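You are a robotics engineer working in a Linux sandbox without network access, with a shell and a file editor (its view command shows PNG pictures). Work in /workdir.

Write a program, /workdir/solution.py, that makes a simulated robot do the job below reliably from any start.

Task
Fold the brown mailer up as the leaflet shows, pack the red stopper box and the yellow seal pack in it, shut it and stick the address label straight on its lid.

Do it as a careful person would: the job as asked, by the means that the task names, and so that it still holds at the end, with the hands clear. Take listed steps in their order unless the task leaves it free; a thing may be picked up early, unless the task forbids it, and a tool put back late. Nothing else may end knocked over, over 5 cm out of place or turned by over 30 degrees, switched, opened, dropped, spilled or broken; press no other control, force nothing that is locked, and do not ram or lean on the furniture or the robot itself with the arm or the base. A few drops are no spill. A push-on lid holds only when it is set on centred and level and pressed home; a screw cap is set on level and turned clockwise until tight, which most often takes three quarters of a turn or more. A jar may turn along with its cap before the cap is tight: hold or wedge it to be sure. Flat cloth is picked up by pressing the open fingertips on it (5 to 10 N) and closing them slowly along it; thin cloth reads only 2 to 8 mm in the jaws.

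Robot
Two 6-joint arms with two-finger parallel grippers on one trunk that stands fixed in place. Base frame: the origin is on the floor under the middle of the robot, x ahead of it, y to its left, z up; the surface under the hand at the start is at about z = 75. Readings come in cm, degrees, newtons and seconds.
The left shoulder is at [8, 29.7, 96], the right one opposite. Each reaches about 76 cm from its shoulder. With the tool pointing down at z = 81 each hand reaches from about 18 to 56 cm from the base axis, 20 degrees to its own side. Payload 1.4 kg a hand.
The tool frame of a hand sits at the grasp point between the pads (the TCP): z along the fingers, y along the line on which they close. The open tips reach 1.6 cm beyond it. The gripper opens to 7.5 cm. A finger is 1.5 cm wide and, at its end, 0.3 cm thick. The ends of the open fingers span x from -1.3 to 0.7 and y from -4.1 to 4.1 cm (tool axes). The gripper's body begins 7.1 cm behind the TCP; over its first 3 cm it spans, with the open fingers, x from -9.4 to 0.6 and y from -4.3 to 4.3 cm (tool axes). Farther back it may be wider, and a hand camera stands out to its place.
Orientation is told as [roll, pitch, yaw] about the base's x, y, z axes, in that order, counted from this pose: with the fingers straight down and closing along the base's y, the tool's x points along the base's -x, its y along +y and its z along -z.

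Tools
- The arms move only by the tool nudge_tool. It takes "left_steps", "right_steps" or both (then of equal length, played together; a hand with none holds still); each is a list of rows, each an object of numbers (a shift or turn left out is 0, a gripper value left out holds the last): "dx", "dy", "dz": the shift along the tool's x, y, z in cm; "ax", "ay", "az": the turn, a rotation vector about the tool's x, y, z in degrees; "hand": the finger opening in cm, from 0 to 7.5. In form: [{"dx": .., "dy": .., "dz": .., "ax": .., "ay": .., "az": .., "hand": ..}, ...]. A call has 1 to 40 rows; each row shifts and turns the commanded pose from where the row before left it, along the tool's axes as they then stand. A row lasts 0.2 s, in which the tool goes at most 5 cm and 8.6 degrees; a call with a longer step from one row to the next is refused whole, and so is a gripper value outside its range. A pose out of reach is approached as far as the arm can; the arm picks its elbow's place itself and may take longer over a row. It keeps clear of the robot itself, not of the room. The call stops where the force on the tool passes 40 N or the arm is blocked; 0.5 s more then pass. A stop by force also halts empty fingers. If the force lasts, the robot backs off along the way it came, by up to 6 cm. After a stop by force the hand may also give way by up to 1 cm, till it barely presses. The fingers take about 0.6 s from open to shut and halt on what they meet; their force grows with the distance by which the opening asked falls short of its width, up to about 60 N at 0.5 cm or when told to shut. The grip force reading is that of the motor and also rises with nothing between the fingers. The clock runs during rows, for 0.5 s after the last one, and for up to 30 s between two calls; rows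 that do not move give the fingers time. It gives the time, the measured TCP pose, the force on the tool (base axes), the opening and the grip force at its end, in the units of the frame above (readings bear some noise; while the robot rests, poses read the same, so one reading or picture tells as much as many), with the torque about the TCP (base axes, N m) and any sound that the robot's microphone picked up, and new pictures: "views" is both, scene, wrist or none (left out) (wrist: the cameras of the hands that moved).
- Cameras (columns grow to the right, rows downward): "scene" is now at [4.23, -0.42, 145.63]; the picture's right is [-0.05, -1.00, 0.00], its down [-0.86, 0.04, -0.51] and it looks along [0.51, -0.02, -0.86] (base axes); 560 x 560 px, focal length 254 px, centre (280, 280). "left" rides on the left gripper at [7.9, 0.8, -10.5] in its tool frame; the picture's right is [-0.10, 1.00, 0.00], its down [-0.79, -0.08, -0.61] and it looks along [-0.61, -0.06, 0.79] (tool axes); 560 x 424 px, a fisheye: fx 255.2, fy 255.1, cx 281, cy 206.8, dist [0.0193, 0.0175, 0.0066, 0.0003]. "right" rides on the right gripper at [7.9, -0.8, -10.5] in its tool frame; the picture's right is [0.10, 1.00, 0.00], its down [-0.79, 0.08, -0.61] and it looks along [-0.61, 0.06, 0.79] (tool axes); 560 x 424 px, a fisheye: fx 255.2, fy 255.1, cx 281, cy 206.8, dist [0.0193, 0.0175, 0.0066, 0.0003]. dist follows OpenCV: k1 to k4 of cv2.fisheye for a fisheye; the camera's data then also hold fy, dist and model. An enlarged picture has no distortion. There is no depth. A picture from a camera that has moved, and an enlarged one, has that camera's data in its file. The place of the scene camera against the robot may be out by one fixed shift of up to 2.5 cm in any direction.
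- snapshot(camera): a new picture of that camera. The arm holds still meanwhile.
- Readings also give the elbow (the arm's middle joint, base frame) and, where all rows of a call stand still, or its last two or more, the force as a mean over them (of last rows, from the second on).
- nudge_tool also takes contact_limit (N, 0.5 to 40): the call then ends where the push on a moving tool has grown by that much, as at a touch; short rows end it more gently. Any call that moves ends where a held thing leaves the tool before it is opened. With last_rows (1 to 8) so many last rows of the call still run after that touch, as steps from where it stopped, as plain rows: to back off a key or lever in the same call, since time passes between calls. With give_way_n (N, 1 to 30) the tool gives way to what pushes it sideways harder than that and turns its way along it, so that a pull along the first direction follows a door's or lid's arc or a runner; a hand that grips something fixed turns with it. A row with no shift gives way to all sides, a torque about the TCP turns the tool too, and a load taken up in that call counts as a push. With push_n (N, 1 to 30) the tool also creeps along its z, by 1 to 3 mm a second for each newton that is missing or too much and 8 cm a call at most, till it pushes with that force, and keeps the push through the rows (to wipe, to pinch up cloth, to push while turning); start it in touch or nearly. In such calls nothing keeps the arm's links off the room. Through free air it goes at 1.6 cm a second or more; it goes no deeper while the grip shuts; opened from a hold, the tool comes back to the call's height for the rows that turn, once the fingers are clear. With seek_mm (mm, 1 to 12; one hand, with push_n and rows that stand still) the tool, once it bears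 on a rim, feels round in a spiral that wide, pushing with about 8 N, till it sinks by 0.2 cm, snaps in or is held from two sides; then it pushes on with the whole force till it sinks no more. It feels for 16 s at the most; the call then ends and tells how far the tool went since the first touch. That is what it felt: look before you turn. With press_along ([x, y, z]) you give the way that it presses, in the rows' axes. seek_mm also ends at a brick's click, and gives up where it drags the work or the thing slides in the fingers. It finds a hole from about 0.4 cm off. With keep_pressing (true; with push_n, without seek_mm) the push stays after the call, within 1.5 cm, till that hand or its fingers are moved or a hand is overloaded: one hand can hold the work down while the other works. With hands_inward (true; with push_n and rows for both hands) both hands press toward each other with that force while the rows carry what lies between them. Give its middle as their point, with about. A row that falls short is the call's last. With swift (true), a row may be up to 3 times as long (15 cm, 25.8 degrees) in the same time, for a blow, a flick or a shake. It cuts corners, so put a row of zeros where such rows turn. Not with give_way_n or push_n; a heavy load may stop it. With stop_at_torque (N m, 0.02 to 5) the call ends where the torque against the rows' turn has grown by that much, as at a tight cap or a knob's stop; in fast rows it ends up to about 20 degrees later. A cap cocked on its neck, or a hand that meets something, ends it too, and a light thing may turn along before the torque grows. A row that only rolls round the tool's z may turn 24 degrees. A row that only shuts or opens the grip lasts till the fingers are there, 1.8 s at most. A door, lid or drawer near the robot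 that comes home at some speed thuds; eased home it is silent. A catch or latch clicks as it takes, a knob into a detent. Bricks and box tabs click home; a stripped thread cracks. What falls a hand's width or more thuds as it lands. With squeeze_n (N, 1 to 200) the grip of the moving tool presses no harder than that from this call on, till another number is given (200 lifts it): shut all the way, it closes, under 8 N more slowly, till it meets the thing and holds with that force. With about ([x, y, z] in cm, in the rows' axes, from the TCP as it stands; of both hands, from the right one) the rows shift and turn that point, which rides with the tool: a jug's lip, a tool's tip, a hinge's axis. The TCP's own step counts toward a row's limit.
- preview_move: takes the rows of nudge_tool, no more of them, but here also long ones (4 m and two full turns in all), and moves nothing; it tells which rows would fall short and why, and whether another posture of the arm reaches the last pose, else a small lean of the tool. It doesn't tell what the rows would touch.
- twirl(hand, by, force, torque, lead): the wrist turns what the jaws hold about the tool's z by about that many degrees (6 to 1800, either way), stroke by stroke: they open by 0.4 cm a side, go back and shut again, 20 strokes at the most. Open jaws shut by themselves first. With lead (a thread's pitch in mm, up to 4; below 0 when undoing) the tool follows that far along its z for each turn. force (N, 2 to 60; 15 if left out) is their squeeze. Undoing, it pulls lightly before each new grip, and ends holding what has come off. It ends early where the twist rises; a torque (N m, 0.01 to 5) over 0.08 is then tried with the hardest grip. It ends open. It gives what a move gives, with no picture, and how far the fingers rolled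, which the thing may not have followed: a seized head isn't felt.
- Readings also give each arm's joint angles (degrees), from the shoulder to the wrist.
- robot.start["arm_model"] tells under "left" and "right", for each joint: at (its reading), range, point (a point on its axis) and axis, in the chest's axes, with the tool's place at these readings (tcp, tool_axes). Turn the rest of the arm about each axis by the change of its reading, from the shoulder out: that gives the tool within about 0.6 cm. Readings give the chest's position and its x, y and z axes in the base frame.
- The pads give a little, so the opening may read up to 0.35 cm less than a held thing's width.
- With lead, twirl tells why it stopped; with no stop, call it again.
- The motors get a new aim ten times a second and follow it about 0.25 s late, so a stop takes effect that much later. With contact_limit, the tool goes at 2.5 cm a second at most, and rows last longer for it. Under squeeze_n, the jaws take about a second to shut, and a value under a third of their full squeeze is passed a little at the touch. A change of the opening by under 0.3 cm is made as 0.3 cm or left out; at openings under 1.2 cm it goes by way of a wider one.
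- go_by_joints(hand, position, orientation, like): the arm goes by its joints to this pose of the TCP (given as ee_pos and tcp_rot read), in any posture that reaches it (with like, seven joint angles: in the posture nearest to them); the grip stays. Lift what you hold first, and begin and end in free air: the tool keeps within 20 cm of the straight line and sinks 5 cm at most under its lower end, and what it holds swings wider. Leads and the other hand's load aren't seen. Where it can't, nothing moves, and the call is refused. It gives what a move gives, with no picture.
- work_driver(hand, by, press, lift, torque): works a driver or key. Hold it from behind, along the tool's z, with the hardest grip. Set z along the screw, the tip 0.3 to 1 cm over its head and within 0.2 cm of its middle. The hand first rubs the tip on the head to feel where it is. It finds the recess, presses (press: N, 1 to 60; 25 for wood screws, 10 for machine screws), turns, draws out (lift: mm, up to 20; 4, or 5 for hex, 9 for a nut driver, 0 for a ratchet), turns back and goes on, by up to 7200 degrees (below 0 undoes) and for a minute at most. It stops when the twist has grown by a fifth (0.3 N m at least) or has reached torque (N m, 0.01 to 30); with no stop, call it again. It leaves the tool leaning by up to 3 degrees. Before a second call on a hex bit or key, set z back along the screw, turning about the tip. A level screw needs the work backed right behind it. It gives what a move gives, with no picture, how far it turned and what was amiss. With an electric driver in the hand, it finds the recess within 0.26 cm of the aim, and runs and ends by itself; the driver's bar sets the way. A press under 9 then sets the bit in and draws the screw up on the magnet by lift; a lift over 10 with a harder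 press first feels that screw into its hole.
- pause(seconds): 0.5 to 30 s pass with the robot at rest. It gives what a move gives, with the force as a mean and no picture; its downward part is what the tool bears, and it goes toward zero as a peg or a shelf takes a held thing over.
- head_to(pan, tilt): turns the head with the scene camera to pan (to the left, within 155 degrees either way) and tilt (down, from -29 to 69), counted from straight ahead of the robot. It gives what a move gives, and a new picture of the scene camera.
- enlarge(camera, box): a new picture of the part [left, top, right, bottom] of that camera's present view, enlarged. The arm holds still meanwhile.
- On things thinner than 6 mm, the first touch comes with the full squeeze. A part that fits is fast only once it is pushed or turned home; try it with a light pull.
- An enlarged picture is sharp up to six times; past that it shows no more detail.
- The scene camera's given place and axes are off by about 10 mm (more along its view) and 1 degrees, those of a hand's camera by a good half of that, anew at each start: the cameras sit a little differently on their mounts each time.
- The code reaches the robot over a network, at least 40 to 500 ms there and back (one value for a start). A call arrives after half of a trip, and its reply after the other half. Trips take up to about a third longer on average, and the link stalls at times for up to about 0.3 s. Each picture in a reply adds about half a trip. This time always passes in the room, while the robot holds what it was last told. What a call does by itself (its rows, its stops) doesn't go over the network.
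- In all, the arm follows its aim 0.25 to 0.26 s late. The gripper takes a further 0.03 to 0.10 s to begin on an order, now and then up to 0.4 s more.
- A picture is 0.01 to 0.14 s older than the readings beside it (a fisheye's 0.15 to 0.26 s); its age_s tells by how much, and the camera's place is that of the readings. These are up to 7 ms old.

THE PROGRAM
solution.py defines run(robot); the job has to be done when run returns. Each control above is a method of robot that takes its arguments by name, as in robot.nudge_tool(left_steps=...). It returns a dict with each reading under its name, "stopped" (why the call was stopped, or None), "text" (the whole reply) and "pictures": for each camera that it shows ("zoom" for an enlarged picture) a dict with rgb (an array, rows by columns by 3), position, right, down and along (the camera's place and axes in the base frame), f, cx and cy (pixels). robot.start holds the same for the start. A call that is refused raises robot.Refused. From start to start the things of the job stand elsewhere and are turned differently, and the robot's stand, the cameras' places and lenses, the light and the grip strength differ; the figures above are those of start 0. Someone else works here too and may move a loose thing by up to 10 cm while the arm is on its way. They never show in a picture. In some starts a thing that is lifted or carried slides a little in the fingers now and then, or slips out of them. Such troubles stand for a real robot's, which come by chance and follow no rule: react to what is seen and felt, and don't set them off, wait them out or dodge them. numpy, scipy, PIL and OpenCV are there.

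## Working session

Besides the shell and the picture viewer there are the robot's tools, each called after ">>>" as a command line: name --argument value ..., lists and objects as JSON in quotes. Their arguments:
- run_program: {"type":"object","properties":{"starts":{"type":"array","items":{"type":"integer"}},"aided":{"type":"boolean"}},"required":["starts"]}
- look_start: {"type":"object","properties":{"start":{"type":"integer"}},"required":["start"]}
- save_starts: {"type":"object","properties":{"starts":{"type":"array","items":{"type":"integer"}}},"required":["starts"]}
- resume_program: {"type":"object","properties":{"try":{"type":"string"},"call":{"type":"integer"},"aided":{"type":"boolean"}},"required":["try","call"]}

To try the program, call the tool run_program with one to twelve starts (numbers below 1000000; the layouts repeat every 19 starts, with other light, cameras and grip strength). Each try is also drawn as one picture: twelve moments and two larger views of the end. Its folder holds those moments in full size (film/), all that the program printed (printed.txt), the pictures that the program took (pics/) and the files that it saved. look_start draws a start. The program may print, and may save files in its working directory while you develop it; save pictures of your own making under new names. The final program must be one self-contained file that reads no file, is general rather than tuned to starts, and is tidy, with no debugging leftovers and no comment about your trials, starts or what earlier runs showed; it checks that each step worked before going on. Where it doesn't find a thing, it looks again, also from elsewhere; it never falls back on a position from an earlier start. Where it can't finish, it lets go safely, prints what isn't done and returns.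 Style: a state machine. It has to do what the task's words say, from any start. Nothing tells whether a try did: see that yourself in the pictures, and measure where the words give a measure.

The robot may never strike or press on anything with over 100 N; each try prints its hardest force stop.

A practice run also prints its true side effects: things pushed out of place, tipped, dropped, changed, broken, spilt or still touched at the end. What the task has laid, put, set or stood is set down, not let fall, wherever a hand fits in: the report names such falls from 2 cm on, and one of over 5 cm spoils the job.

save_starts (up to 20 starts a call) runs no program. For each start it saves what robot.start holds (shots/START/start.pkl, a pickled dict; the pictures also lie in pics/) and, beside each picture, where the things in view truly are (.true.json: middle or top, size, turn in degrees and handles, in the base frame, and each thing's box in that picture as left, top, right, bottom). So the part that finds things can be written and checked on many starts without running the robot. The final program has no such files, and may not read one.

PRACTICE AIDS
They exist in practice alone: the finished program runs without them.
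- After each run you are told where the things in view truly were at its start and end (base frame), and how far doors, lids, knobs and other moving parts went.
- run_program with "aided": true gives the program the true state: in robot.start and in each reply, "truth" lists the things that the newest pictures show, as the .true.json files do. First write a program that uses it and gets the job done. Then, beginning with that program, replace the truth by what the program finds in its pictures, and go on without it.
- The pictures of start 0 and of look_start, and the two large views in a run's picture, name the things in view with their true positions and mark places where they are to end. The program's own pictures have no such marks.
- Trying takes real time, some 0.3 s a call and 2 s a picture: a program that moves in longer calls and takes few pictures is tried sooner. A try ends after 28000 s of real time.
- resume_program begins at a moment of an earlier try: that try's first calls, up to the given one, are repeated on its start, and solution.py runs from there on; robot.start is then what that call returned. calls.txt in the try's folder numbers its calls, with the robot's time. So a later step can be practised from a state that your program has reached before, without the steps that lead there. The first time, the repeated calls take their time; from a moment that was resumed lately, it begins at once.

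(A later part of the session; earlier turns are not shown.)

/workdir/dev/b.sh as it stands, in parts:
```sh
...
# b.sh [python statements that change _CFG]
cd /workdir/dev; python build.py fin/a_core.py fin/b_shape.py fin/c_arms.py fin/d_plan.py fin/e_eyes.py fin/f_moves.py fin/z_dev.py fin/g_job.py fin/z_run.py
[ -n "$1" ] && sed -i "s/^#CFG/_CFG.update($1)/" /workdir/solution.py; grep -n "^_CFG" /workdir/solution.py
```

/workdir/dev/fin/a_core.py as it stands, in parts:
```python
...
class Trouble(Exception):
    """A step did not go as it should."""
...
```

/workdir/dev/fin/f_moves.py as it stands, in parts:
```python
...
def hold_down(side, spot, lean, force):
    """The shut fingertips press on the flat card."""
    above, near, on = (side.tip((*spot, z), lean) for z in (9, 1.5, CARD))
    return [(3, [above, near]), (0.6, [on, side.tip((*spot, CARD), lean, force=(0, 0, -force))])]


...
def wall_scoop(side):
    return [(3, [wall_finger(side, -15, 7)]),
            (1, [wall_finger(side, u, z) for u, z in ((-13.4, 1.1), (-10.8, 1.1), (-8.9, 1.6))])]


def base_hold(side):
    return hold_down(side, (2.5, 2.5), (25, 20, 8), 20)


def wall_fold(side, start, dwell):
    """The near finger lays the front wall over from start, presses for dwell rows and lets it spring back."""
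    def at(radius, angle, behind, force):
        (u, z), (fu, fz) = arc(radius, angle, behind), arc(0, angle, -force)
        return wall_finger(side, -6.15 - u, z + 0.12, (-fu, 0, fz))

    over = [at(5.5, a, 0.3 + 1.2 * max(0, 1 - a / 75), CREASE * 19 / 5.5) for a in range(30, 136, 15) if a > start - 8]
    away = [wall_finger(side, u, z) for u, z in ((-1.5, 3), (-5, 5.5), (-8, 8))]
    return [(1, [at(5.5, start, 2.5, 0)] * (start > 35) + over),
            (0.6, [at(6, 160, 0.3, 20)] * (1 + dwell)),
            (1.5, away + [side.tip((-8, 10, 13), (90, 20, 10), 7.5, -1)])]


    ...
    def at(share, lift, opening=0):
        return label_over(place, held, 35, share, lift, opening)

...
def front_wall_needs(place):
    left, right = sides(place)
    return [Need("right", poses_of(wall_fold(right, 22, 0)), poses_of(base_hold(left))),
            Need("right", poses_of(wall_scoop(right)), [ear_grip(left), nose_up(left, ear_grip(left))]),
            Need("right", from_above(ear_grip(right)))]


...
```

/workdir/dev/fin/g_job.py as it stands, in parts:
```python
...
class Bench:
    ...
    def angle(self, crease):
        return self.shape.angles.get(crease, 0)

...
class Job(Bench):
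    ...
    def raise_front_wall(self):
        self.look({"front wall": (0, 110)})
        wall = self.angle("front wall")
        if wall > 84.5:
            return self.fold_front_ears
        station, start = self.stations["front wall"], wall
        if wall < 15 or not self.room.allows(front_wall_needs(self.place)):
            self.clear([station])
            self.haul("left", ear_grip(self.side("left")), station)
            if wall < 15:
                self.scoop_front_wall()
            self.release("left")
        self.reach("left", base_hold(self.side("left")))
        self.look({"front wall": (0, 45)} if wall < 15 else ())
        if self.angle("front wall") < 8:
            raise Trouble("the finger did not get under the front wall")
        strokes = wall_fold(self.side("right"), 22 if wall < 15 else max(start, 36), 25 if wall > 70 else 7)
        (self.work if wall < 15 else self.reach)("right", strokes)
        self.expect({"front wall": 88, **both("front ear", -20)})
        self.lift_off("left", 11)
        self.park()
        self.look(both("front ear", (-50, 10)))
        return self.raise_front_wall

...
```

```bash
cd /workdir/dev; cat /tmp/fr.py; timeout 300 python rep.py 4 6 -1 -f 4 -w az=-90,el=3,size=36 2>&1 | cut -c1-200 | tail -3; python - <<'EOF'
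import pickle
F=pickle.load(open('/tmp/frames4.pkl','rb'));print(len(F))
EOF
```

```text
import sys,pickle,cv2,numpy as np
F=pickle.load(open('/tmp/frames%s.pkl'%sys.argv[1],'rb'));print(len(F));F=eval('F[%s]'%sys.argv[2]);c=int(sys.argv[3]) if len(sys.argv)>3 else 4;F=F+[F[0]*0]*(-len(F)%c)
cv2.imwrite('/tmp/a.png',np.vstack([np.hstack(F[i:i+c]) for i in range(0,len(F),c)])[:,:,::-1])
Trouble in raise_front_wall: the finger did not get under the front wall
   TROUBLE the finger did not get under the front wall
touched left fingera|left_back_ear 19, left fingerb|left_back_ear 18, front_wall|right fingerb 2, front_wall|right fingera 3, blank|left fingera 20
33
```

```bash
cd /workdir/dev; rm -f /tmp/a.png; python /tmp/fr.py 4 13:29
```

```text
33
```

View /tmp/a.png

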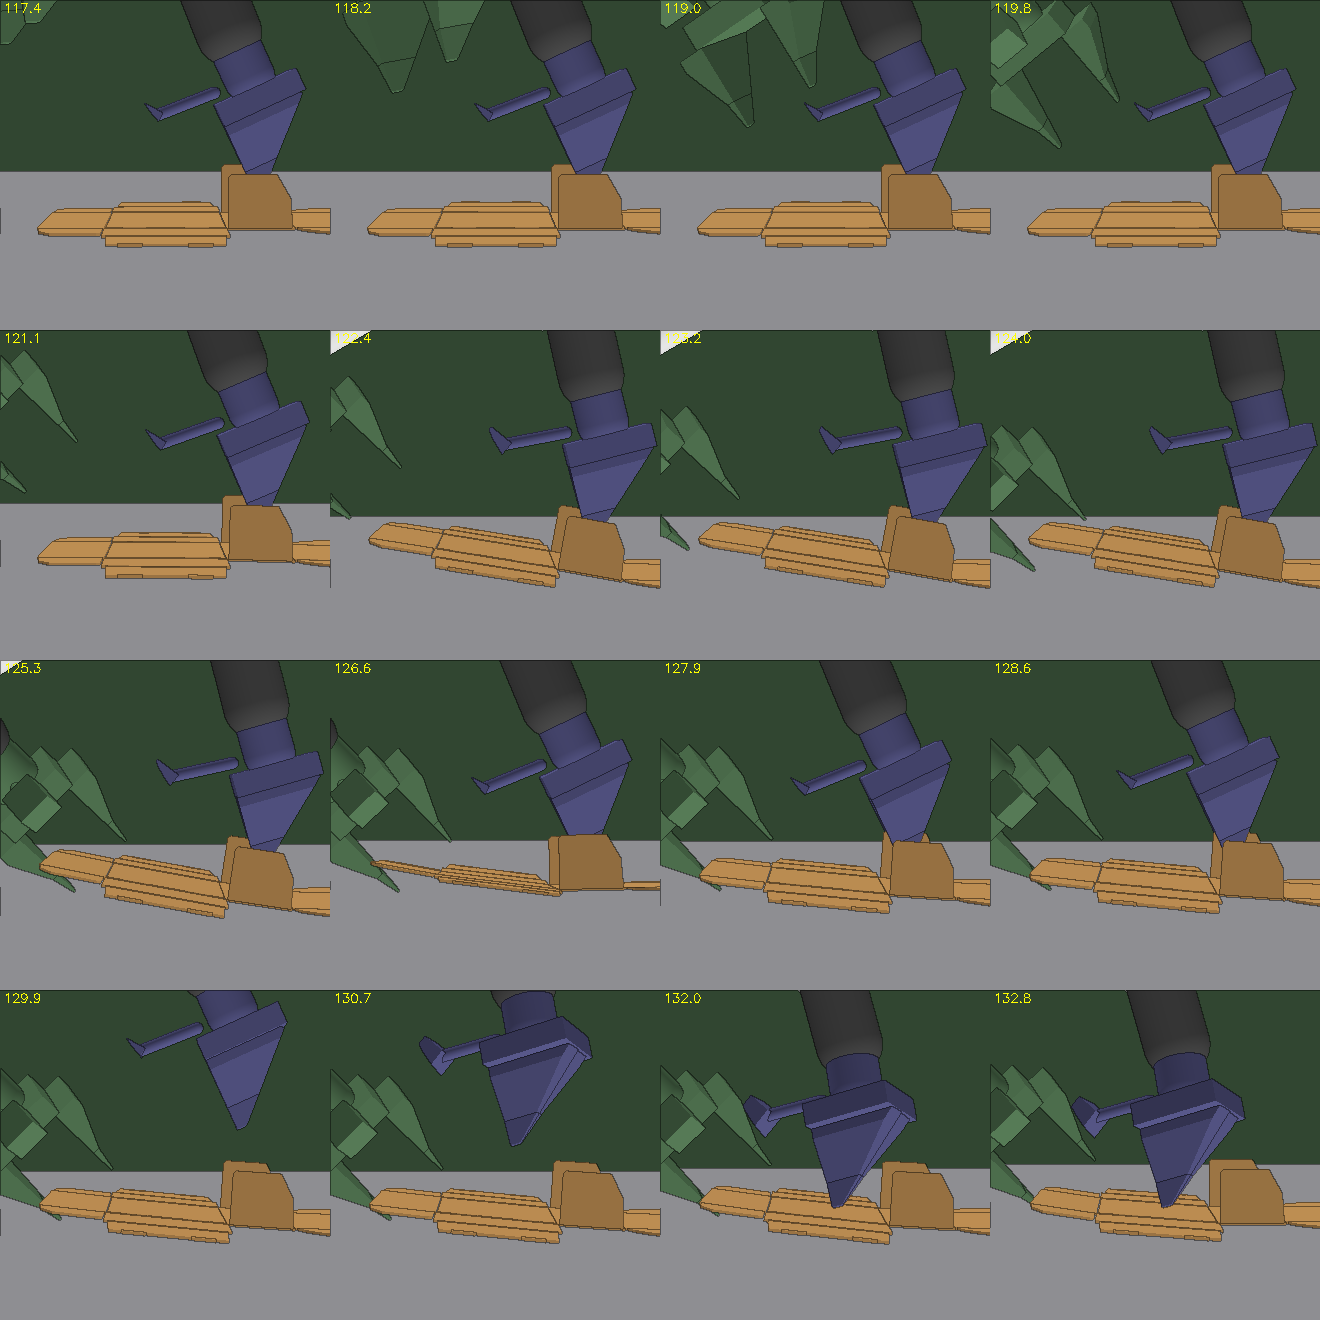

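```bash
cd /workdir/dev; cat lg.sh; ls ../runs | head -50 | tr '\n' ' '; grep -n "front_wall" -A22 ../runs/028*/log.txt | cut -c1-200 | head -50
```

```text
#!/bin/bash
# lg.sh RUNPREFIX [from-pattern]
f=$(ls -d /workdir/runs/$1* | head -1)/log.txt
sed -n "/${2:-.}/,\$p" $f | sed 's/left /L/g; s/right /R/g; s/front /f/g; s/back /b/g; s/ wall//g; s/  */ /g; s/\[ /[/g; s/, / /g; s/ room.*//'
002_start16 003_start16 004_start16 005_start16 006_start16 008_start16 008_start35 008_start54 008_start73 009_start16 009_start35 009_start54 010_start16 010_start35 011_start16 011_start35 013_start14 013_start33 013_start52 015_start28 015_start47 015_start66 015_start9 016_start28 016_start9 017_start9 018_start28 018_start47 018_start9 019_start28 019_start9 020_start28 020_start9 021_start104 021_start28 021_start47 021_start66 021_start85 021_start9 022_start9 023_start28 024_start28 024_start47 024_start9 025_start28 026_start28 027_start28 027_start47 027_start9 028_start28 
```

```bash
cd /workdir/dev; for r in 021_start104 021_start28 021_start47 021_start66 021_start85; do echo $r; ./lg.sh $r | grep -n -i "fwall\|box\|front" | head -0; done; ./lg.sh 021_start28 | sed -n 28,52p | cut -c1-170
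```

```text
021_start104
021_start28
021_start47
021_start66
021_start85
== stage 4
28 Rt 61.7 at [30.27 -26.88 93.03] err [0.27 0.12 0.03] [0.4 -0.1 -0.1] F [2.7 1.2 1.2] o 0.0
29 Lt 63.5 at [45.44 10.07 79.57] err [0.06 -0.28 0.45] [-0.2 -0.1 0.1] F [2.0 -0.5 0.8] o 4.0
30 Lt 64.5 at [45.31 10.2 79.35] err [-0.07 -0.15 0.23] [-0.1 0.1 -0.3] F [-0.7 0.1 -0.2] o 0.2
31 Lt 67.9 at [41.3 9.72 81.4 ] err [1.95 -1.21 2.37] [-3.9 -4.3 1.6] F [-0.1 -0.9 8.4] o 0.2
 T 32 M [34.9 1.1 75.1] -90.0 0; Lbear 93; Llid wing 1; bwall 43; Lfear 1; Rbear 90; Rinner 1
33 Rt 70.9 at [41.49 -8.26 81.29] err [0.12 0.12 0.38] [0.1 -0.4 0.1] F [0.2 0.1 0.7] o 4.0
34 Rt 71.9 at [41.38 -8.5 81.24] err [0.01 -0.12 0.33] [-0.4 -0.3 0.3] F [1.1 -0.6 1.6] o 0.2
35 Rt 72.9 at [41.44 -8.55 81.19] err [-0.32 0.18 1.52] [0.4 0.6 0.1] F [0.2 -0.4 5.1] o 0.2
36 Lt 74.7 at [41.34 9.65 81.52] err [0.1 0.06 0.14] [0. -0.1 0.3] F [0.1 0.8 -0.8] o 3.0
37 Lt 76.7 at [33.69 19.23 89.5 ] err [0.07 -0.03 -0.13] [0.3 0.4 0.2] F [-1.8 -0.1 -1.3] o 3.0
 T 38 M [34.9 1.1 75.1] -90.0 0; Rbear 90; bwall 43; Rwall top 1; Rinner 1; Lbear 90
39 Rt 80.1 at [37.18 -8.65 79.44] err [2.22 1.21 1.71] [2.9 -4.9 -0.8] F [2.2 1.5 4.0] o 0.2
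 T 40 M [34.9 1.1 75.2] -90.0 0; Rbear 90; Rwall top 1; bwall 87; Llid wing 1; Rinner 1
== stage 5
41 Lt 82.5 at [33.89 29.11 84.32] err [-0.1 0.02 0.14] [0.5 0.1 0. ] F [-1.5 -2.8 0.6] o 0.0
42 Rt 84.1 at [36.99 -9.6 79.14] err [2.03 0.81 1.71] [1.2 -5.2 -1.1] F [-0.2 -0.3 6.3] o 0.2
43 Lt 86.1 at [33.95 24.65 79.08] err [-0.04 0.16 -0.1 ] [0.1 0. -0.1] F [1.3 0.9 -1.4] o 0.0
44 Rt 87.9 at [36.77 -8.82 79.45] err [1.81 1.04 1.72] [3.2 -4.7 -1.1] F [2.2 -0.5 2.1] o 0.2
 T 45 M [34.5 1.0 75.3] -91.0 1; Rbear 90; Linner 6; Router 1; Lwall top 7; Rwall top 1; bwall 87; Louter 11; Rinner 1; Rfear 1
46 Lt 92.2 at [33.17 13.15 84.53] err [0.27 0.31 0.13] [0.4 -0.5 0.8] F [-1.0 3.6 1.6] o 6.68
 T 47 M [34.2 0.5 75.2] -89.0 0; Rbear 91; Lwall top 9; Linner 6; Louter 90; Lbear 90; Llid wing 1; Rwall top 1; bwall 87; Lfear 1
48 Lt 94.2 at [32.59 9.05 83.86] err [0.19 0.3 0.19] [0.2 -0.8 1. ] F [-2.7 3.3 3.3] o 6.68
 T 49 M [33.8 0.1 75.1] -86.0 0; Lwall top 55; Rbear 94; Linner 10; Louter 90; Lbear 94; Llid wing 1; Rwall top 1; bwall 87; Lfear 1
50 Lt 95.5 at [32.84 7.5 83.19] err [0.08 0.01 0.13] [-0.2 0.1 0.3] F [-1.8 2.4 1.8] o 6.08
```

```bash
cd /workdir/dev; for r in 021_start104 021_start28 021_start47 021_start66 021_start85 027_start28 027_start47 027_start9; do echo $r; ./lg.sh $r "stage 2" | sed -n 2,24p | grep -E " T |Rt" | cut -c1-110 | head -11 | sed 's/; [LR][a-z ]* -\?[0-9]*//g' ; done 2>&1 | head -70
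```

```text
021_start104
021_start28
021_start47
39 Rt 83.8 at [28.8 -1.36 78.34] err [-0.04 0.02 0.2 ] [0.3 0. -0.2] F [-0.8 -1.8 1.0] o 3.5
40 Rt 88.4 at [30.68 -1.51 77.06] err [-3.34 -0.97 -0.71] [-2.2 7.7 0.8] F [-8.1 -1.8 2.7] o 3.56
41 Rt 90.9 at [36.4 -0.53 81.24] err [-0.21 -0.05 0.1 ] [0. -1.8 -0.6] F [-1.5 -1.6 0.1] o 3.5
 T 42 M [41.9 2.1 75.1] -88.0 0
43 Rt 93.3 at [26.79 -1.04 77.59] err [-0.17 0.33 -0.08] [0.6 -1.2 -0.5] F [-0.6 -0.6 0.8] o 0.0
 T 44 M [41.9 2.1 75.1] -88.0 0
45 Rt 100.2 at [38.47 -2.24 76.49] err [1.17 0.91 2.61] [1.6 -5.7 -0.6] F [-4.8 -2.2 12.1] o 0.0
 T 46 M [41.9 2.1 75.1] -88.0 0
47 Rt 104.5 at [33.15 -9.51 88.98] err [-0.57 -0.09 -0.55] [-0.4 -1.4 -0.6] F [0.2 1.2 -1.0] o 0.0
 T 48 M [41.9 2.1 75.1] -88.0 0
 T 51 M [41.9 2.1 75.1] -88.0 0
021_start66
021_start85
027_start28
34 Rt 71.9 at [29.04 -1.48 85.88] err [-0.15 -0.03 0.17] [0.2 0.3 -0.1] F [-0.5 -0.5 1.0] o 7.46
 T 36 M [43.8 0.8 77.8] -90.0 10; bwall -1; lid 9
37 Rt 76.6 at [35.03 -1.85 80.29] err [-0.06 -0.1 -0.02] [0.1 0. -0.2] F [-0.2 -0.6 -0.5] o 7.46
 T 40 M [43.9 0.9 77.2] -90.0 7; fwall 2; bwall 3; lid 2
 T 43 M [43.9 0.8 75.1] -89.0 0; fwall 19
44 Rt 91.7 at [42.87 -2.17 82.73] err [-0.58 0.56 0.36] [0.7 0.5 0.8] F [-3.0 -0.6 2.2] o 7.44
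 T 45 M [43.9 0.8 75.1] -89.0 0; fwall 130
46 Rt 95.1 at [43.99 -2.15 81.13] err [2.04 3.31 5.35] [6.1 -8. 0.9] F [-9.0 -1.3 16.6] o 7.4
 T 47 M [43.9 0.8 75.1] -89.0 0; fwall 151
 T 49 M [43.9 0.8 75.1] -89.0 0; fwall 159
50 Rt 110.2 at [39.33 -9.92 90.14] err [-0.17 0.12 0.05] [-0.2 -0. 0. ] F [-1.4 -0.8 0.0] o 7.46
027_start47
34 Rt 73.1 at [29.15 -1.26 85.8 ] err [0. 0.05 0.09] [0.3 0.1 -0.2] F [-0.1 2.4 -0.1] o 7.45
 T 36 M [43.6 0.7 77.9] -90.0 10; bwall -1; lid 10
37 Rt 77.8 at [34.8 -1.94 80.34] err [-0.09 -0.09 0.03] [-0. 0.1 -0.3] F [-1.1 0.0 1.1] o 7.45
 T 40 M [43.7 0.8 77.2] -90.0 7; fwall 2; bwall 2; lid 2
 T 43 M [43.6 0.8 75.2] -90.0 0; fwall 23
44 Rt 93.0 at [42.59 -2.08 82.88] err [-0.5 0.67 0.52] [1. 0. 0.7] F [-4.8 -1.6 3.1] o 7.45
 T 45 M [43.6 0.8 75.1] -90.0 0; fwall 129
46 Rt 97.7 at [44.05 -2.27 80.33] err [4.38 5.56 7.08] [11.4 -13.2 1.5] F [-4.7 2.2 15.5] o 7.39
 T 47 M [43.6 0.8 75.1] -90.0 0; fwall 160
48 Rt 99.9 at [44.05 -2.34 80.03] err [6.55 7.92 9.01] [15.7 -18.3 2.1] F [-7.6 0.8 22.4] o 7.34
 T 49 M [43.6 0.8 75.1] -90.0 0; fwall 162
027_start9
34 Rt 72.1 at [29.33 -1.36 86.07] err [0.04 -0.01 0.36] [0.6 0.3 -0.1] F [0.6 2.4 0.4] o 7.48
 T 36 M [43.7 0.9 77.9] -90.0 10; bwall -1; lid 10
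37 Rt 76.7 at [34.92 -1.82 80.39] err [-0.07 -0.17 0.08] [0.2 0. -0.2] F [-1.0 -0.7 1.2] o 7.48
 T 40 M [43.7 1.1 77.3] -90.0 8; fwall 2; bwall 3; lid 2
 T 43 M [43.7 0.9 75.1] -89.0 0; fwall 23
44 Rt 91.7 at [42.79 -2.06 82.76] err [-0.46 0.58 0.39] [1.3 0.1 0.9] F [-2.6 -0.9 2.8] o 7.48
 T 45 M [43.7 0.9 75.1] -89.0 0; fwall 131
46 Rt 95.1 at [43.9 -2.01 81.19] err [2.13 3.37 5.39] [6.7 -8. 1. ] F [-8.4 -2.2 16.5] o 7.42
 T 47 M [43.7 0.9 75.1] -89.0 0; fwall 151
48 Rt 97.3 at [44.22 -2.14 80.2 ] err [4.44 5.57 7.01] [11.2 -12.8 1.8] F [-5.4 0.5 18.3] o 7.4
 T 49 M [43.7 0.9 75.1] -89.0 0; fwall 161
```

```bash
cd /workdir/dev; python - <<'EOF'
p='fin/g_job.py';s=open(p).read()
s=s.replace("""        if self.angle("front wall") < 8:
            raise Trouble("the finger did not get under the front wall")
""","")
open(p,'w').write(s)
p='fin/f_moves.py';s=open(p).read()
s=s.replace("((-13.4, 1.1), (-10.8, 1.1), (-8.9, 1.6))","((-13.5, 1.1), (-11, 1.1), (-9.1, 1.6))")
open(p,'w').write(s)
EOF
timeout 570 python rep.py 4 6 -s 2>&1 | cut -c1-220 | tail -90
```

```text
   stations [43.0,2.0,0.0] [34.0,0.0,0.0] [44.0,5.0,0.0] [35.0,1.0,0.0] [44.0,5.0,0.0]
     plan 3.7s
       touched: 
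   == survey 1 t 107.7 #5
       touched: 
   == raise_front_wall 1 t 107.7 #6
     look [34.1,2.2,0.0] tilt 0 fwall -0
     look [34.1,2.2,0.0] tilt 0 
     look [43.0,2.1,0.0] tilt 0 
     look [45.7,2.1,1.0] tilt 0 fwall 7
     look [45.9,2.1,2.0] tilt 0 Lfear -1 Rfear -1
       touched: left fingera|left_back_ear 19, left fingerb|left_back_ear 18, front_wall|right fingerb 1, front_wall|right fingera 27, blank|left fingera 22, front_wall|left fingerb 12, left body|right fingera 3
   == raise_front_wall 2 t 161.7 #7
     look [45.9,2.1,2.0] tilt 0 fwall 81
     look [45.9,2.1,2.0] tilt 0 
     look [43.2,2.2,1.0] tilt 0 
     look [43.2,2.2,1.0] tilt 0 
Traceback (most recent call last):
  File "/workdir/dev/rep.py", line 43, in <module>
    try: J.run()
         ~~~~~^^
  File "/tmp/all.py", line 1902, in run
    state = state()
  File "/tmp/all.py", line 2012, in raise_front_wall
    strokes = wall_fold(self.side("right"), 22 if wall < 15 else max(start, 36), 25 if wall > 70 else 7)
  File "/tmp/all.py", line 1350, in wall_fold
    return [(1, [at(5.5, start, 2.5, 0)] * (start > 35) + over),
                ~~~~~~~~~~~~~~~~~~~~~~~~~^~~~~~~~~~~~~~
TypeError: can't multiply sequence by non-int of type 'numpy.bool'
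```

```bash
cut -c1-330 /tmp/ideal.txt | grep -v "plan "
```

```text
== layout 0
     stations [43.0,5.0,0.0] [36.0,0.0,0.0] [44.0,5.0,0.0] [37.0,1.0,0.0] [43.0,8.0,0.0]
     label grasp 35 20 6
Done. The label lies 0 degrees off straight.
     t 818 calls 241 cpu 14 fixedr stick_label/take_label/grip -0.0; fixedr stick_label/take_label 0.3
== layout 1
     stations [42.0,3.0,0.0] [37.0,0.0,0.0] [44.0,5.0,0.0] [40.0,0.0,0.0] [44.0,5.0,0.0]
     shove (('back', 1), ('front', -1)) [35.0,2.0,0.0]
     label grasp 35 20 6
Done. The label lies 0 degrees off straight.
     t 824 calls 239 cpu 15 fixedr stick_label/take_label/grip 0.2; fixedr stick_label/take_label 0.3
== layout 2
     stations [43.0,2.0,0.0] [36.0,1.0,0.0] [44.0,5.0,0.0] [39.0,1.0,0.0] [47.0,8.0,0.0]
     aside yellow seal pack ('left', Grasp(lean=30, back=0, askew=0, roll=0, end=0)) [39.1,32.8,-15.0] [35.5,36.5,12.4]
     label grasp 35 28 6
Done. The label lies 0 degrees off straight.
     t 862 calls 260 cpu 18 bodyl pack/put_in/pick -1.7; fixedr stick_label/take_label/grip 0.0; fixedr stick_label/take_label 0.5
== layout 3
     stations [43.0,2.0,0.0] [37.0,0.0,0.0] [44.0,5.0,0.0] [40.0,0.0,0.0] [44.0,5.0,0.0]
     shove (('front', 1), ('back', -1)) [35.0,2.0,0.0]
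     aside red stopper box ('left', Grasp(lean=30, back=0, askew=0, roll=0, end=0)) [55.6,21.3,11.0] [61.0,26.0,-24.2]
     label grasp 35 20 6
Done. The label lies 0 degrees off straight.
     t 853 calls 249 cpu 16 Jl park/travel 0.9; fixedr stick_label/take_label/grip 0.0; fixedr stick_label/take_label 0.2
== layout 4
     stations [43.0,2.0,0.0] [34.0,0.0,0.0] [44.0,5.0,0.0] [35.0,1.0,0.0] [44.0,5.0,0.0]
     label grasp 35 20 6
Done. The label lies 0 degrees off straight.
     t 818 calls 240 cpu 17 fixedr stick_label/take_label/grip 0.0; fixedr stick_label/take_label 0.2
== layout 5
     stations [43.0,2.0,0.0] [37.0,0.0,0.0] [44.0,5.0,0.0] [40.0,0.0,0.0] [44.0,6.0,0.0]
     aside yellow seal pack ('left', Grasp(lean=30, back=0, askew=0, roll=0, end=0)) [35.5,28.3,17.0] [32.5,33.5,27.5]
     aside red stopper box ('left', Grasp(lean=30, back=0, askew=0, roll=0, end=0)) [47.2,12.9,-14.0] [58.0,24.5,-6.0]
     label grasp 42 28 6
Done. The label lies 0 degrees off straight.
     t 854 calls 260 cpu 17 fixedr stick_label/take_label/grip 0.1; fixedr stick_label/take_label 0.3
== layout 6
     stations [40.0,5.0,0.0] [37.0,2.0,5.0] [44.0,5.0,0.0] [39.0,3.0,5.0] [43.0,5.0,-5.0]
     aside red stopper box ('left', Grasp(lean=-12, back=0, askew=0, roll=-10, end=0)) [20.7,21.5,-82.0] [25.0,38.0,62.8]
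     label grasp 42 20 2
Done. The label lies 0 degrees off straight.
     t 834 calls 250 cpu 35 fixedr stick_label/take_label/grip -0.0; fixedr stick_label/take_label 0.2
== layout 7
     stations [43.0,2.0,0.0] [37.0,0.0,0.0] [44.0,5.0,0.0] [40.0,0.0,0.0] [44.0,5.0,0.0]
     aside red stopper box ('left', Grasp(lean=30, back=0, askew=0, roll=0, end=0)) [31.4,26.4,-50.0] [29.5,32.0,44.9]
     aside yellow seal pack ('left', Grasp(lean=38, back=0, askew=-22, roll=0, end=0)) [64.3,23.8,73.0] [64.0,24.5,-5.4]
     label grasp 35 20 6
Done. The label lies 0 degrees off straight.
     t 843 calls 251 cpu 16 fixedr stick_label/take_label/grip -0.1; fixedr stick_label/take_label 0.2
== layout 8
     stations [43.0,2.0,0.0] [37.0,0.0,0.0] [44.0,5.0,0.0] [40.0,0.0,0.0] [44.0,8.0,0.0]
     shove (('back', 1), ('front', -1)) [35.0,2.0,0.0]
     aside red stopper box ('left', Grasp(lean=30, back=0, askew=0, roll=0, end=0)) [46.4,30.1,-48.0] [47.5,35.0,-33.1]
     label grasp 35 20 6
Done. The label lies 0 degrees off straight.
     t 866 calls 258 cpu 20 fixedr stick_label/take_label 0.1; fixedr stick_label/take_label/grip -0.2
== layout 9
     stations [43.0,2.0,0.0] [37.0,0.0,0.0] [44.0,5.0,0.0] [40.0,0.0,0.0] [44.0,5.0,0.0]
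     aside red stopper box ('left', Grasp(lean=30, back=0, askew=0, roll=0, end=0)) [49.5,30.2,-14.0] [50.5,33.5,-35.5]
     aside yellow seal pack ('left', Grasp(lean=52, back=0, askew=0, roll=0, end=0)) [71.4,25.8,-42.0] [67.0,26.0,-3.8]
     label grasp 35 20 6
Done. The label lies 0 degrees off straight.
     t 837 calls 251 cpu 15 fixedr stick_label/take_label/grip -0.1; fixedr stick_label/take_label 0.2
== layout 10
     stations [43.0,2.0,0.0] [37.0,0.0,0.0] [44.0,5.0,0.0] [40.0,0.0,0.0] [44.0,5.0,0.0]
     aside yellow seal pack ('left', Grasp(lean=30, back=0, askew=0, roll=0, end=0)) [43.4,25.2,5.0] [58.0,26.0,-4.4]
     aside red stopper box ('left', Grasp(lean=30, back=0, askew=0, roll=0, end=0)) [47.5,13.5,-29.0] [25.0,21.5,-64.1]
     aside red stopper box ('left', Grasp(lean=30, back=0, askew=0, roll=0, end=0)) [25.0,21.5,-64.1] None
     aside red stopper box ('left', Grasp(lean=30, back=0, askew=0, roll=0, end=0)) [25.0,21.5,-64.1] None
     aside red stopper box ('left', Grasp(lean=30, back=0, askew=0, roll=0, end=0)) [25.0,21.5,-64.1] None
     label grasp 35 20 6
Done. The label lies 0 degrees off straight.
     t 860 calls 260 cpu 12 fixedr stick_label/take_label/grip 0.2; fixedr stick_label/take_label 0.3
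== layout 11
```

```bash
cd /workdir/dev; python - <<'EOF'
p='fin/f_moves.py';s=open(p).read()
s=s.replace("[(1, [at(5.5, start, 2.5, 0)] * (start > 35) + over),","[(1, [at(5.5, start, 2.5, 0)] + over if start > 35 else over),")
s=s.replace("hold_down(side, (2.5, 2.5), (25, 20, 8), 20)","hold_down(side, (3, 2.5), (25, 20, 8), 20)")
open(p,'w').write(s)
EOF
grep -n "\] \* (" fin/*.py; timeout 570 python rep.py 4 7 -s 2>&1 | cut -c1-220 | tail -90
```

```text
fin/c_arms.py:80:        ways = {hand: way + way[-1:] * (length - len(way)) for hand, way in ways.items()}
fin/e_eyes.py:134:            shifts[hand] = np.linalg.lstsq(rows, np.concatenate([one.shift for one in seen]), rcond=None)[0] * (1, 1, 0)
fin/f_moves.py:115:            (0.6, [at(6, 160, 0.3, 20)] * (1 + dwell)),
fin/f_moves.py:311:    ahead, along = unit(pinch.R[:, 2] * (1, 1, 0)), turn(EZ, label[2]) @ EX
fin/g_job.py:93:            self.work(hand, [(speed, way[1:])] * (len(way) > 1) + rest)
   stations [43.0,2.0,0.0] [34.0,0.0,0.0] [44.0,5.0,0.0] [35.0,1.0,0.0] [44.0,5.0,0.0]
     plan 3.7s
       touched: 
   == survey 1 t 161.7 #6
       touched: 
   == raise_front_wall 1 t 161.7 #7
     look [45.9,2.1,2.0] tilt 0 fwall 81
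     look [45.9,2.1,2.0] tilt 0 
     look [43.2,2.2,1.0] tilt 0 
     look [43.2,2.2,1.0] tilt 0 
   route right 3 0
     look [43.2,2.2,1.0] tilt 0 Lfear -1 Rfear -1
       touched: left fingera|left_back_ear 14, left fingerb|left_back_ear 15, blank|left fingera 21, front_wall|right fingera 1, front_wall|right fingerb 17
   == raise_front_wall 2 t 212.5 #8
     look [43.2,2.2,1.0] tilt 0 fwall 81
     look [43.2,2.2,1.0] tilt 0 
   route right 3 0
     look [43.2,2.2,1.0] tilt 0 Lfear -1 Rfear -1
       touched: blank|left fingera 21, front_wall|right fingera 1, front_wall|right fingerb 17
   == raise_front_wall 3 t 254.9 #9
     look [43.2,2.2,1.0] tilt 0 fwall 81
     look [43.2,2.2,1.0] tilt 0 
   route right 3 0
     look [43.2,2.2,1.0] tilt 0 Lfear -1 Rfear -1
       touched: blank|left fingera 21, front_wall|right fingera 1, front_wall|right fingerb 17
   == raise_front_wall 4 t 297.3 #10
     look [43.2,2.2,1.0] tilt 0 fwall 81
     look [43.2,2.2,1.0] tilt 0 
   route right 3 0
     look [43.2,2.2,1.0] tilt 0 Lfear -1 Rfear -1
       touched: blank|left fingera 21, front_wall|right fingera 1, front_wall|right fingerb 17
   == raise_front_wall 5 t 339.7 #11
     look [43.2,2.2,1.0] tilt 0 fwall 81
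     look [43.2,2.2,1.0] tilt 0 
   route right 3 0
     look [43.2,2.1,1.0] tilt 0 Lfear -1 Rfear -1
       touched: blank|left fingera 21, front_wall|right fingera 1, front_wall|right fingerb 17
   == raise_front_wall 6 t 382.1 #12
     look [43.2,2.1,1.0] tilt 0 fwall 81
     look [43.2,2.1,1.0] tilt 0 
   route right 3 0
     look [43.2,2.1,0.0] tilt 0 Lfear -1 Rfear -1
       touched: blank|left fingera 21, front_wall|right fingera 1, front_wall|right fingerb 17
   == raise_front_wall 7 t 424.3 #13
Not done: the front wall; the front ears; the back and left walls; the right wall; packing; shutting the lid; the label
touched 
```

```bash
cd /workdir/dev; python - <<'EOF'
p='fin/f_moves.py';s=open(p).read()
s=s.replace('''def wall_fold(side, start, dwell):
    """The near finger lays the front wall over from start, presses for dwell rows and lets it spring back."""''','''def wall_fold(side, start, again=False):
    """The near finger lays the front wall over from start, presses it and lets it spring back."""''')
s=s.replace("(0.6, [at(6, 160, 0.3, 20)] * (1 + dwell)),","(0.6, [at(6, 162, 0.3, 25)] * 26 if again else [at(6, 160, 0.3, 20)] * 12),")
s=s.replace("wall_fold(right, 22, 0)","wall_fold(right, 22)")
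open(p,'w').write(s)
p='fin/g_job.py';s=open(p).read()
s=s.replace("max(start, 36), 25 if wall > 70 else 7)","max(start, 36), wall > 70)")
s=s.replace("        if wall > 84.5:\n","        if wall > (84.5 if self.visits[self.raise_front_wall] < 4 else 80):\n")
open(p,'w').write(s)
EOF
timeout 575 python rep.py 4 8 -s 2>&1 | cut -c1-220 | tail -90
```

```text
     look [43.2,2.1,0.0] tilt 0 Lfear -1 Rfear -1
       touched: blank|left fingera 21, front_wall|right fingera 1, front_wall|right fingerb 21
   == raise_front_wall 4 t 344.9 #11
     look [43.2,2.1,0.0] tilt 0 fwall 81
       touched: 
   == fold_front_ears 1 t 344.9 #12
     look [43.2,2.1,0.0] tilt 0 Lfear -1 Rfear -1
     look [43.2,2.1,0.0] tilt 0 
     look [34.1,-0.0,0.0] tilt 0 
   route left 3 0
       touched: right fingera|right_back_ear 23, right fingerb|right_back_ear 24, left fingera|left_front_ear 22, left fingerb|left_front_ear 33, front_wall|left fingerb 17
   == fold_front_ears 2 t 381.4 #13
     look [34.1,-0.1,0.0] tilt 0 Lfear 83 Rfear -1
     look [34.1,-0.1,0.0] tilt 0 
     look [34.1,0.0,0.0] tilt 0 
   route right 3 0
       touched: left fingera|left_back_ear 19, left fingerb|left_back_ear 21, right fingera|right_front_ear 22, right fingerb|right_front_ear 26, front_wall|right fingerb 19
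   == fold_front_ears 3 t 421.5 #14
     look [34.1,0.1,0.0] tilt 0 Lfear 83 Rfear 82
       touched: 
   == roll_left_side 1 t 429.1 #15
     look [34.1,0.1,0.0] tilt 0 bwall -0 Louter -0 Lwall top 0 Linner 0
     look [34.1,0.1,0.0] tilt 0 
     look [34.4,0.1,1.0] tilt 0 bwall 38
     look [34.7,0.1,2.0] tilt 0 bwall 87
     look [35.7,-0.1,-2.0] tilt 1 Louter 11
     look [35.8,-1.1,-1.0] tilt 0 Lwall top 81 Linner 24
     look [35.7,-0.7,-1.0] tilt 1 Lwall top 70 Linner 110
       touched: left fingera|left_back_ear 18, left fingerb|left_back_ear 20, right fingera|right_back_ear 23, right fingerb|right_back_ear 23, left fingerb|left_inner_wall 22, left fingera|left_inner_wall 38, left finge
   == roll_left_side 2 t 483.2 #16
   route right 3 0
     look [35.0,-0.1,1.0] tilt 0 bwall 81 Louter 89 Lwall top 79 Linner 100
       touched: 
   == roll_right_side 1 t 490.8 #17
     look [35.0,-0.1,1.0] tilt 0 Lwall top 79 Linner 100 Router 0 Rwall top -0 Rinner 0
   route left 3 0
     look [35.0,-0.1,1.0] tilt 0 Lwall top 78 Linner 100
     look [43.7,4.7,0.0] tilt 0 Lwall top 75 Linner 105
     look [44.0,5.1,0.0] tilt 0 Lwall top 74 Linner 106 Router 11
     look [44.2,5.7,1.0] tilt 0 Lwall top 73 Linner 107 Rfear 103 Rbear 101 Rwall top 77 Rinner 25
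     look [44.4,5.4,1.0] tilt 0 Lwall top 74 Linner 107 Rwall top 68 Rinner 113
       touched: left fingera|left_outer_wall 10, left fingerb|left_outer_wall 16, left fingera|left_inner_wall 8, left fingerb|left_inner_wall 7, right fingerb|right_inner_wall 21, right fingera|right_inner_wall 18, righ
   == roll_right_side 2 t 532.6 #18
     look [44.0,4.7,0.0] tilt 0 Lwall top 79 Linner 100 Router 89 Rwall top 75 Rinner 103
       touched: 
   == pack 1 t 540.6 #19
     look [44.0,4.7,0.0] tilt 0 bwall 81 Lwall top 79 Linner 100 Rwall top 75 Rinner 103
   seat yellow seal pack [7.0,15.4,28.9,39.7]
   route left 4 0
     look [44.0,4.7,0.0] tilt 0 bwall 81 Lwall top 79 Linner 100 Rwall top 75 Rinner 103
       touched: 
   == pack 2 t 565.2 #20
     look [44.0,4.7,0.0] tilt 0 bwall 81 Lwall top 79 Linner 100 Rwall top 75 Rinner 103
   seat yellow seal pack [-4.4,5.1,-5.9,-0.7]
   seat red stopper box [-8.5,0.7,28.2,36.4]
     look [44.0,4.7,0.0] tilt 0 bwall 81 Lwall top 79 Linner 100 Rwall top 75 Rinner 103
       touched: 
   == pack 3 t 589.1 #21
     look [44.0,4.7,0.0] tilt 0 bwall 81 Lwall top 79 Linner 100 Rwall top 75 Rinner 103
   seat yellow seal pack [-4.4,5.1,-5.9,-0.7]
   seat red stopper box [-3.4,4.1,0.3,5.9]
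       touched: 
   == shut_lid 1 t 591.8 #22
     look [44.0,4.7,0.0] tilt 0 bwall 81 lid -0 tuck flap -0 Lwall top 79 Linner 100 Llid wing -0 Rwall top 75 Rinner 103 Rlid wing -0
     look [44.0,4.7,0.0] tilt 0 bwall 81 Lwall top 79 Linner 100 Rwall top 75 Rinner 103
     look [44.4,5.4,-5.0] tilt 5 lid 57 Rwall top 77 Rinner 102
   route left 4 0
   lid short 6.0 4
   lid short 2.9 6.0
   lid short -0.3 7.0
     look [42.8,5.1,0.0] tilt 0 lid 52 Lwall top 81 Rwall top 76 Rinner 103
     look [40.3,4.9,5.0] tilt 0 lid 51 Lwall top 81 Rwall top 76 Rinner 103
   route right 4 0
Trouble in shut_lid: the right hand has no hold on the card
   TROUBLE the right hand has no hold on the card
       touched: left fingera|left_lid_wing 58, right fingera|right_lid_wing 54, left fingerb|tuck_flap 3, right fingerb|tuck_flap 3, left fingera|lid 8, back_wall|left fingera 2, back_wall|left fingerb 2
   == shut_lid 2 t 663.0 #23
     look [40.0,4.9,6.0] tilt 0 bwall 82 lid 49 tuck flap 0 Lwall top 80 Linner 99 Llid wing 87 Rwall top 76 Rinner 103 Rlid wing 87
     look [37.3,4.5,11.0] tilt 0 bwall 82 lid 49 Lwall top 80 Linner 99 Rwall top 76 Rinner 103
   route right 3 0
Trouble in shut_lid: the right hand has no hold on the card
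   TROUBLE the right hand has no hold on the card
       touched: back_wall|left fingera 0, back_wall|left fingerb 2
   == shut_lid 3 t 694.5 #24
     look [37.0,4.4,11.0] tilt 0 bwall 82 lid 47 tuck flap 0 Lwall top 80 Linner 99 Llid wing 86 Rwall top 76 Rinner 103 Rlid wing 87
     look [34.3,3.7,17.0] tilt 0 bwall 82 lid 46 Lwall top 80 Linner 99 Rwall top 76 Rinner 103
   route right 3 0
Trouble in shut_lid: the right hand has no hold on the card
   TROUBLE the right hand has no hold on the card
touched back_wall|left fingera 1, back_wall|left fingerb 3
```

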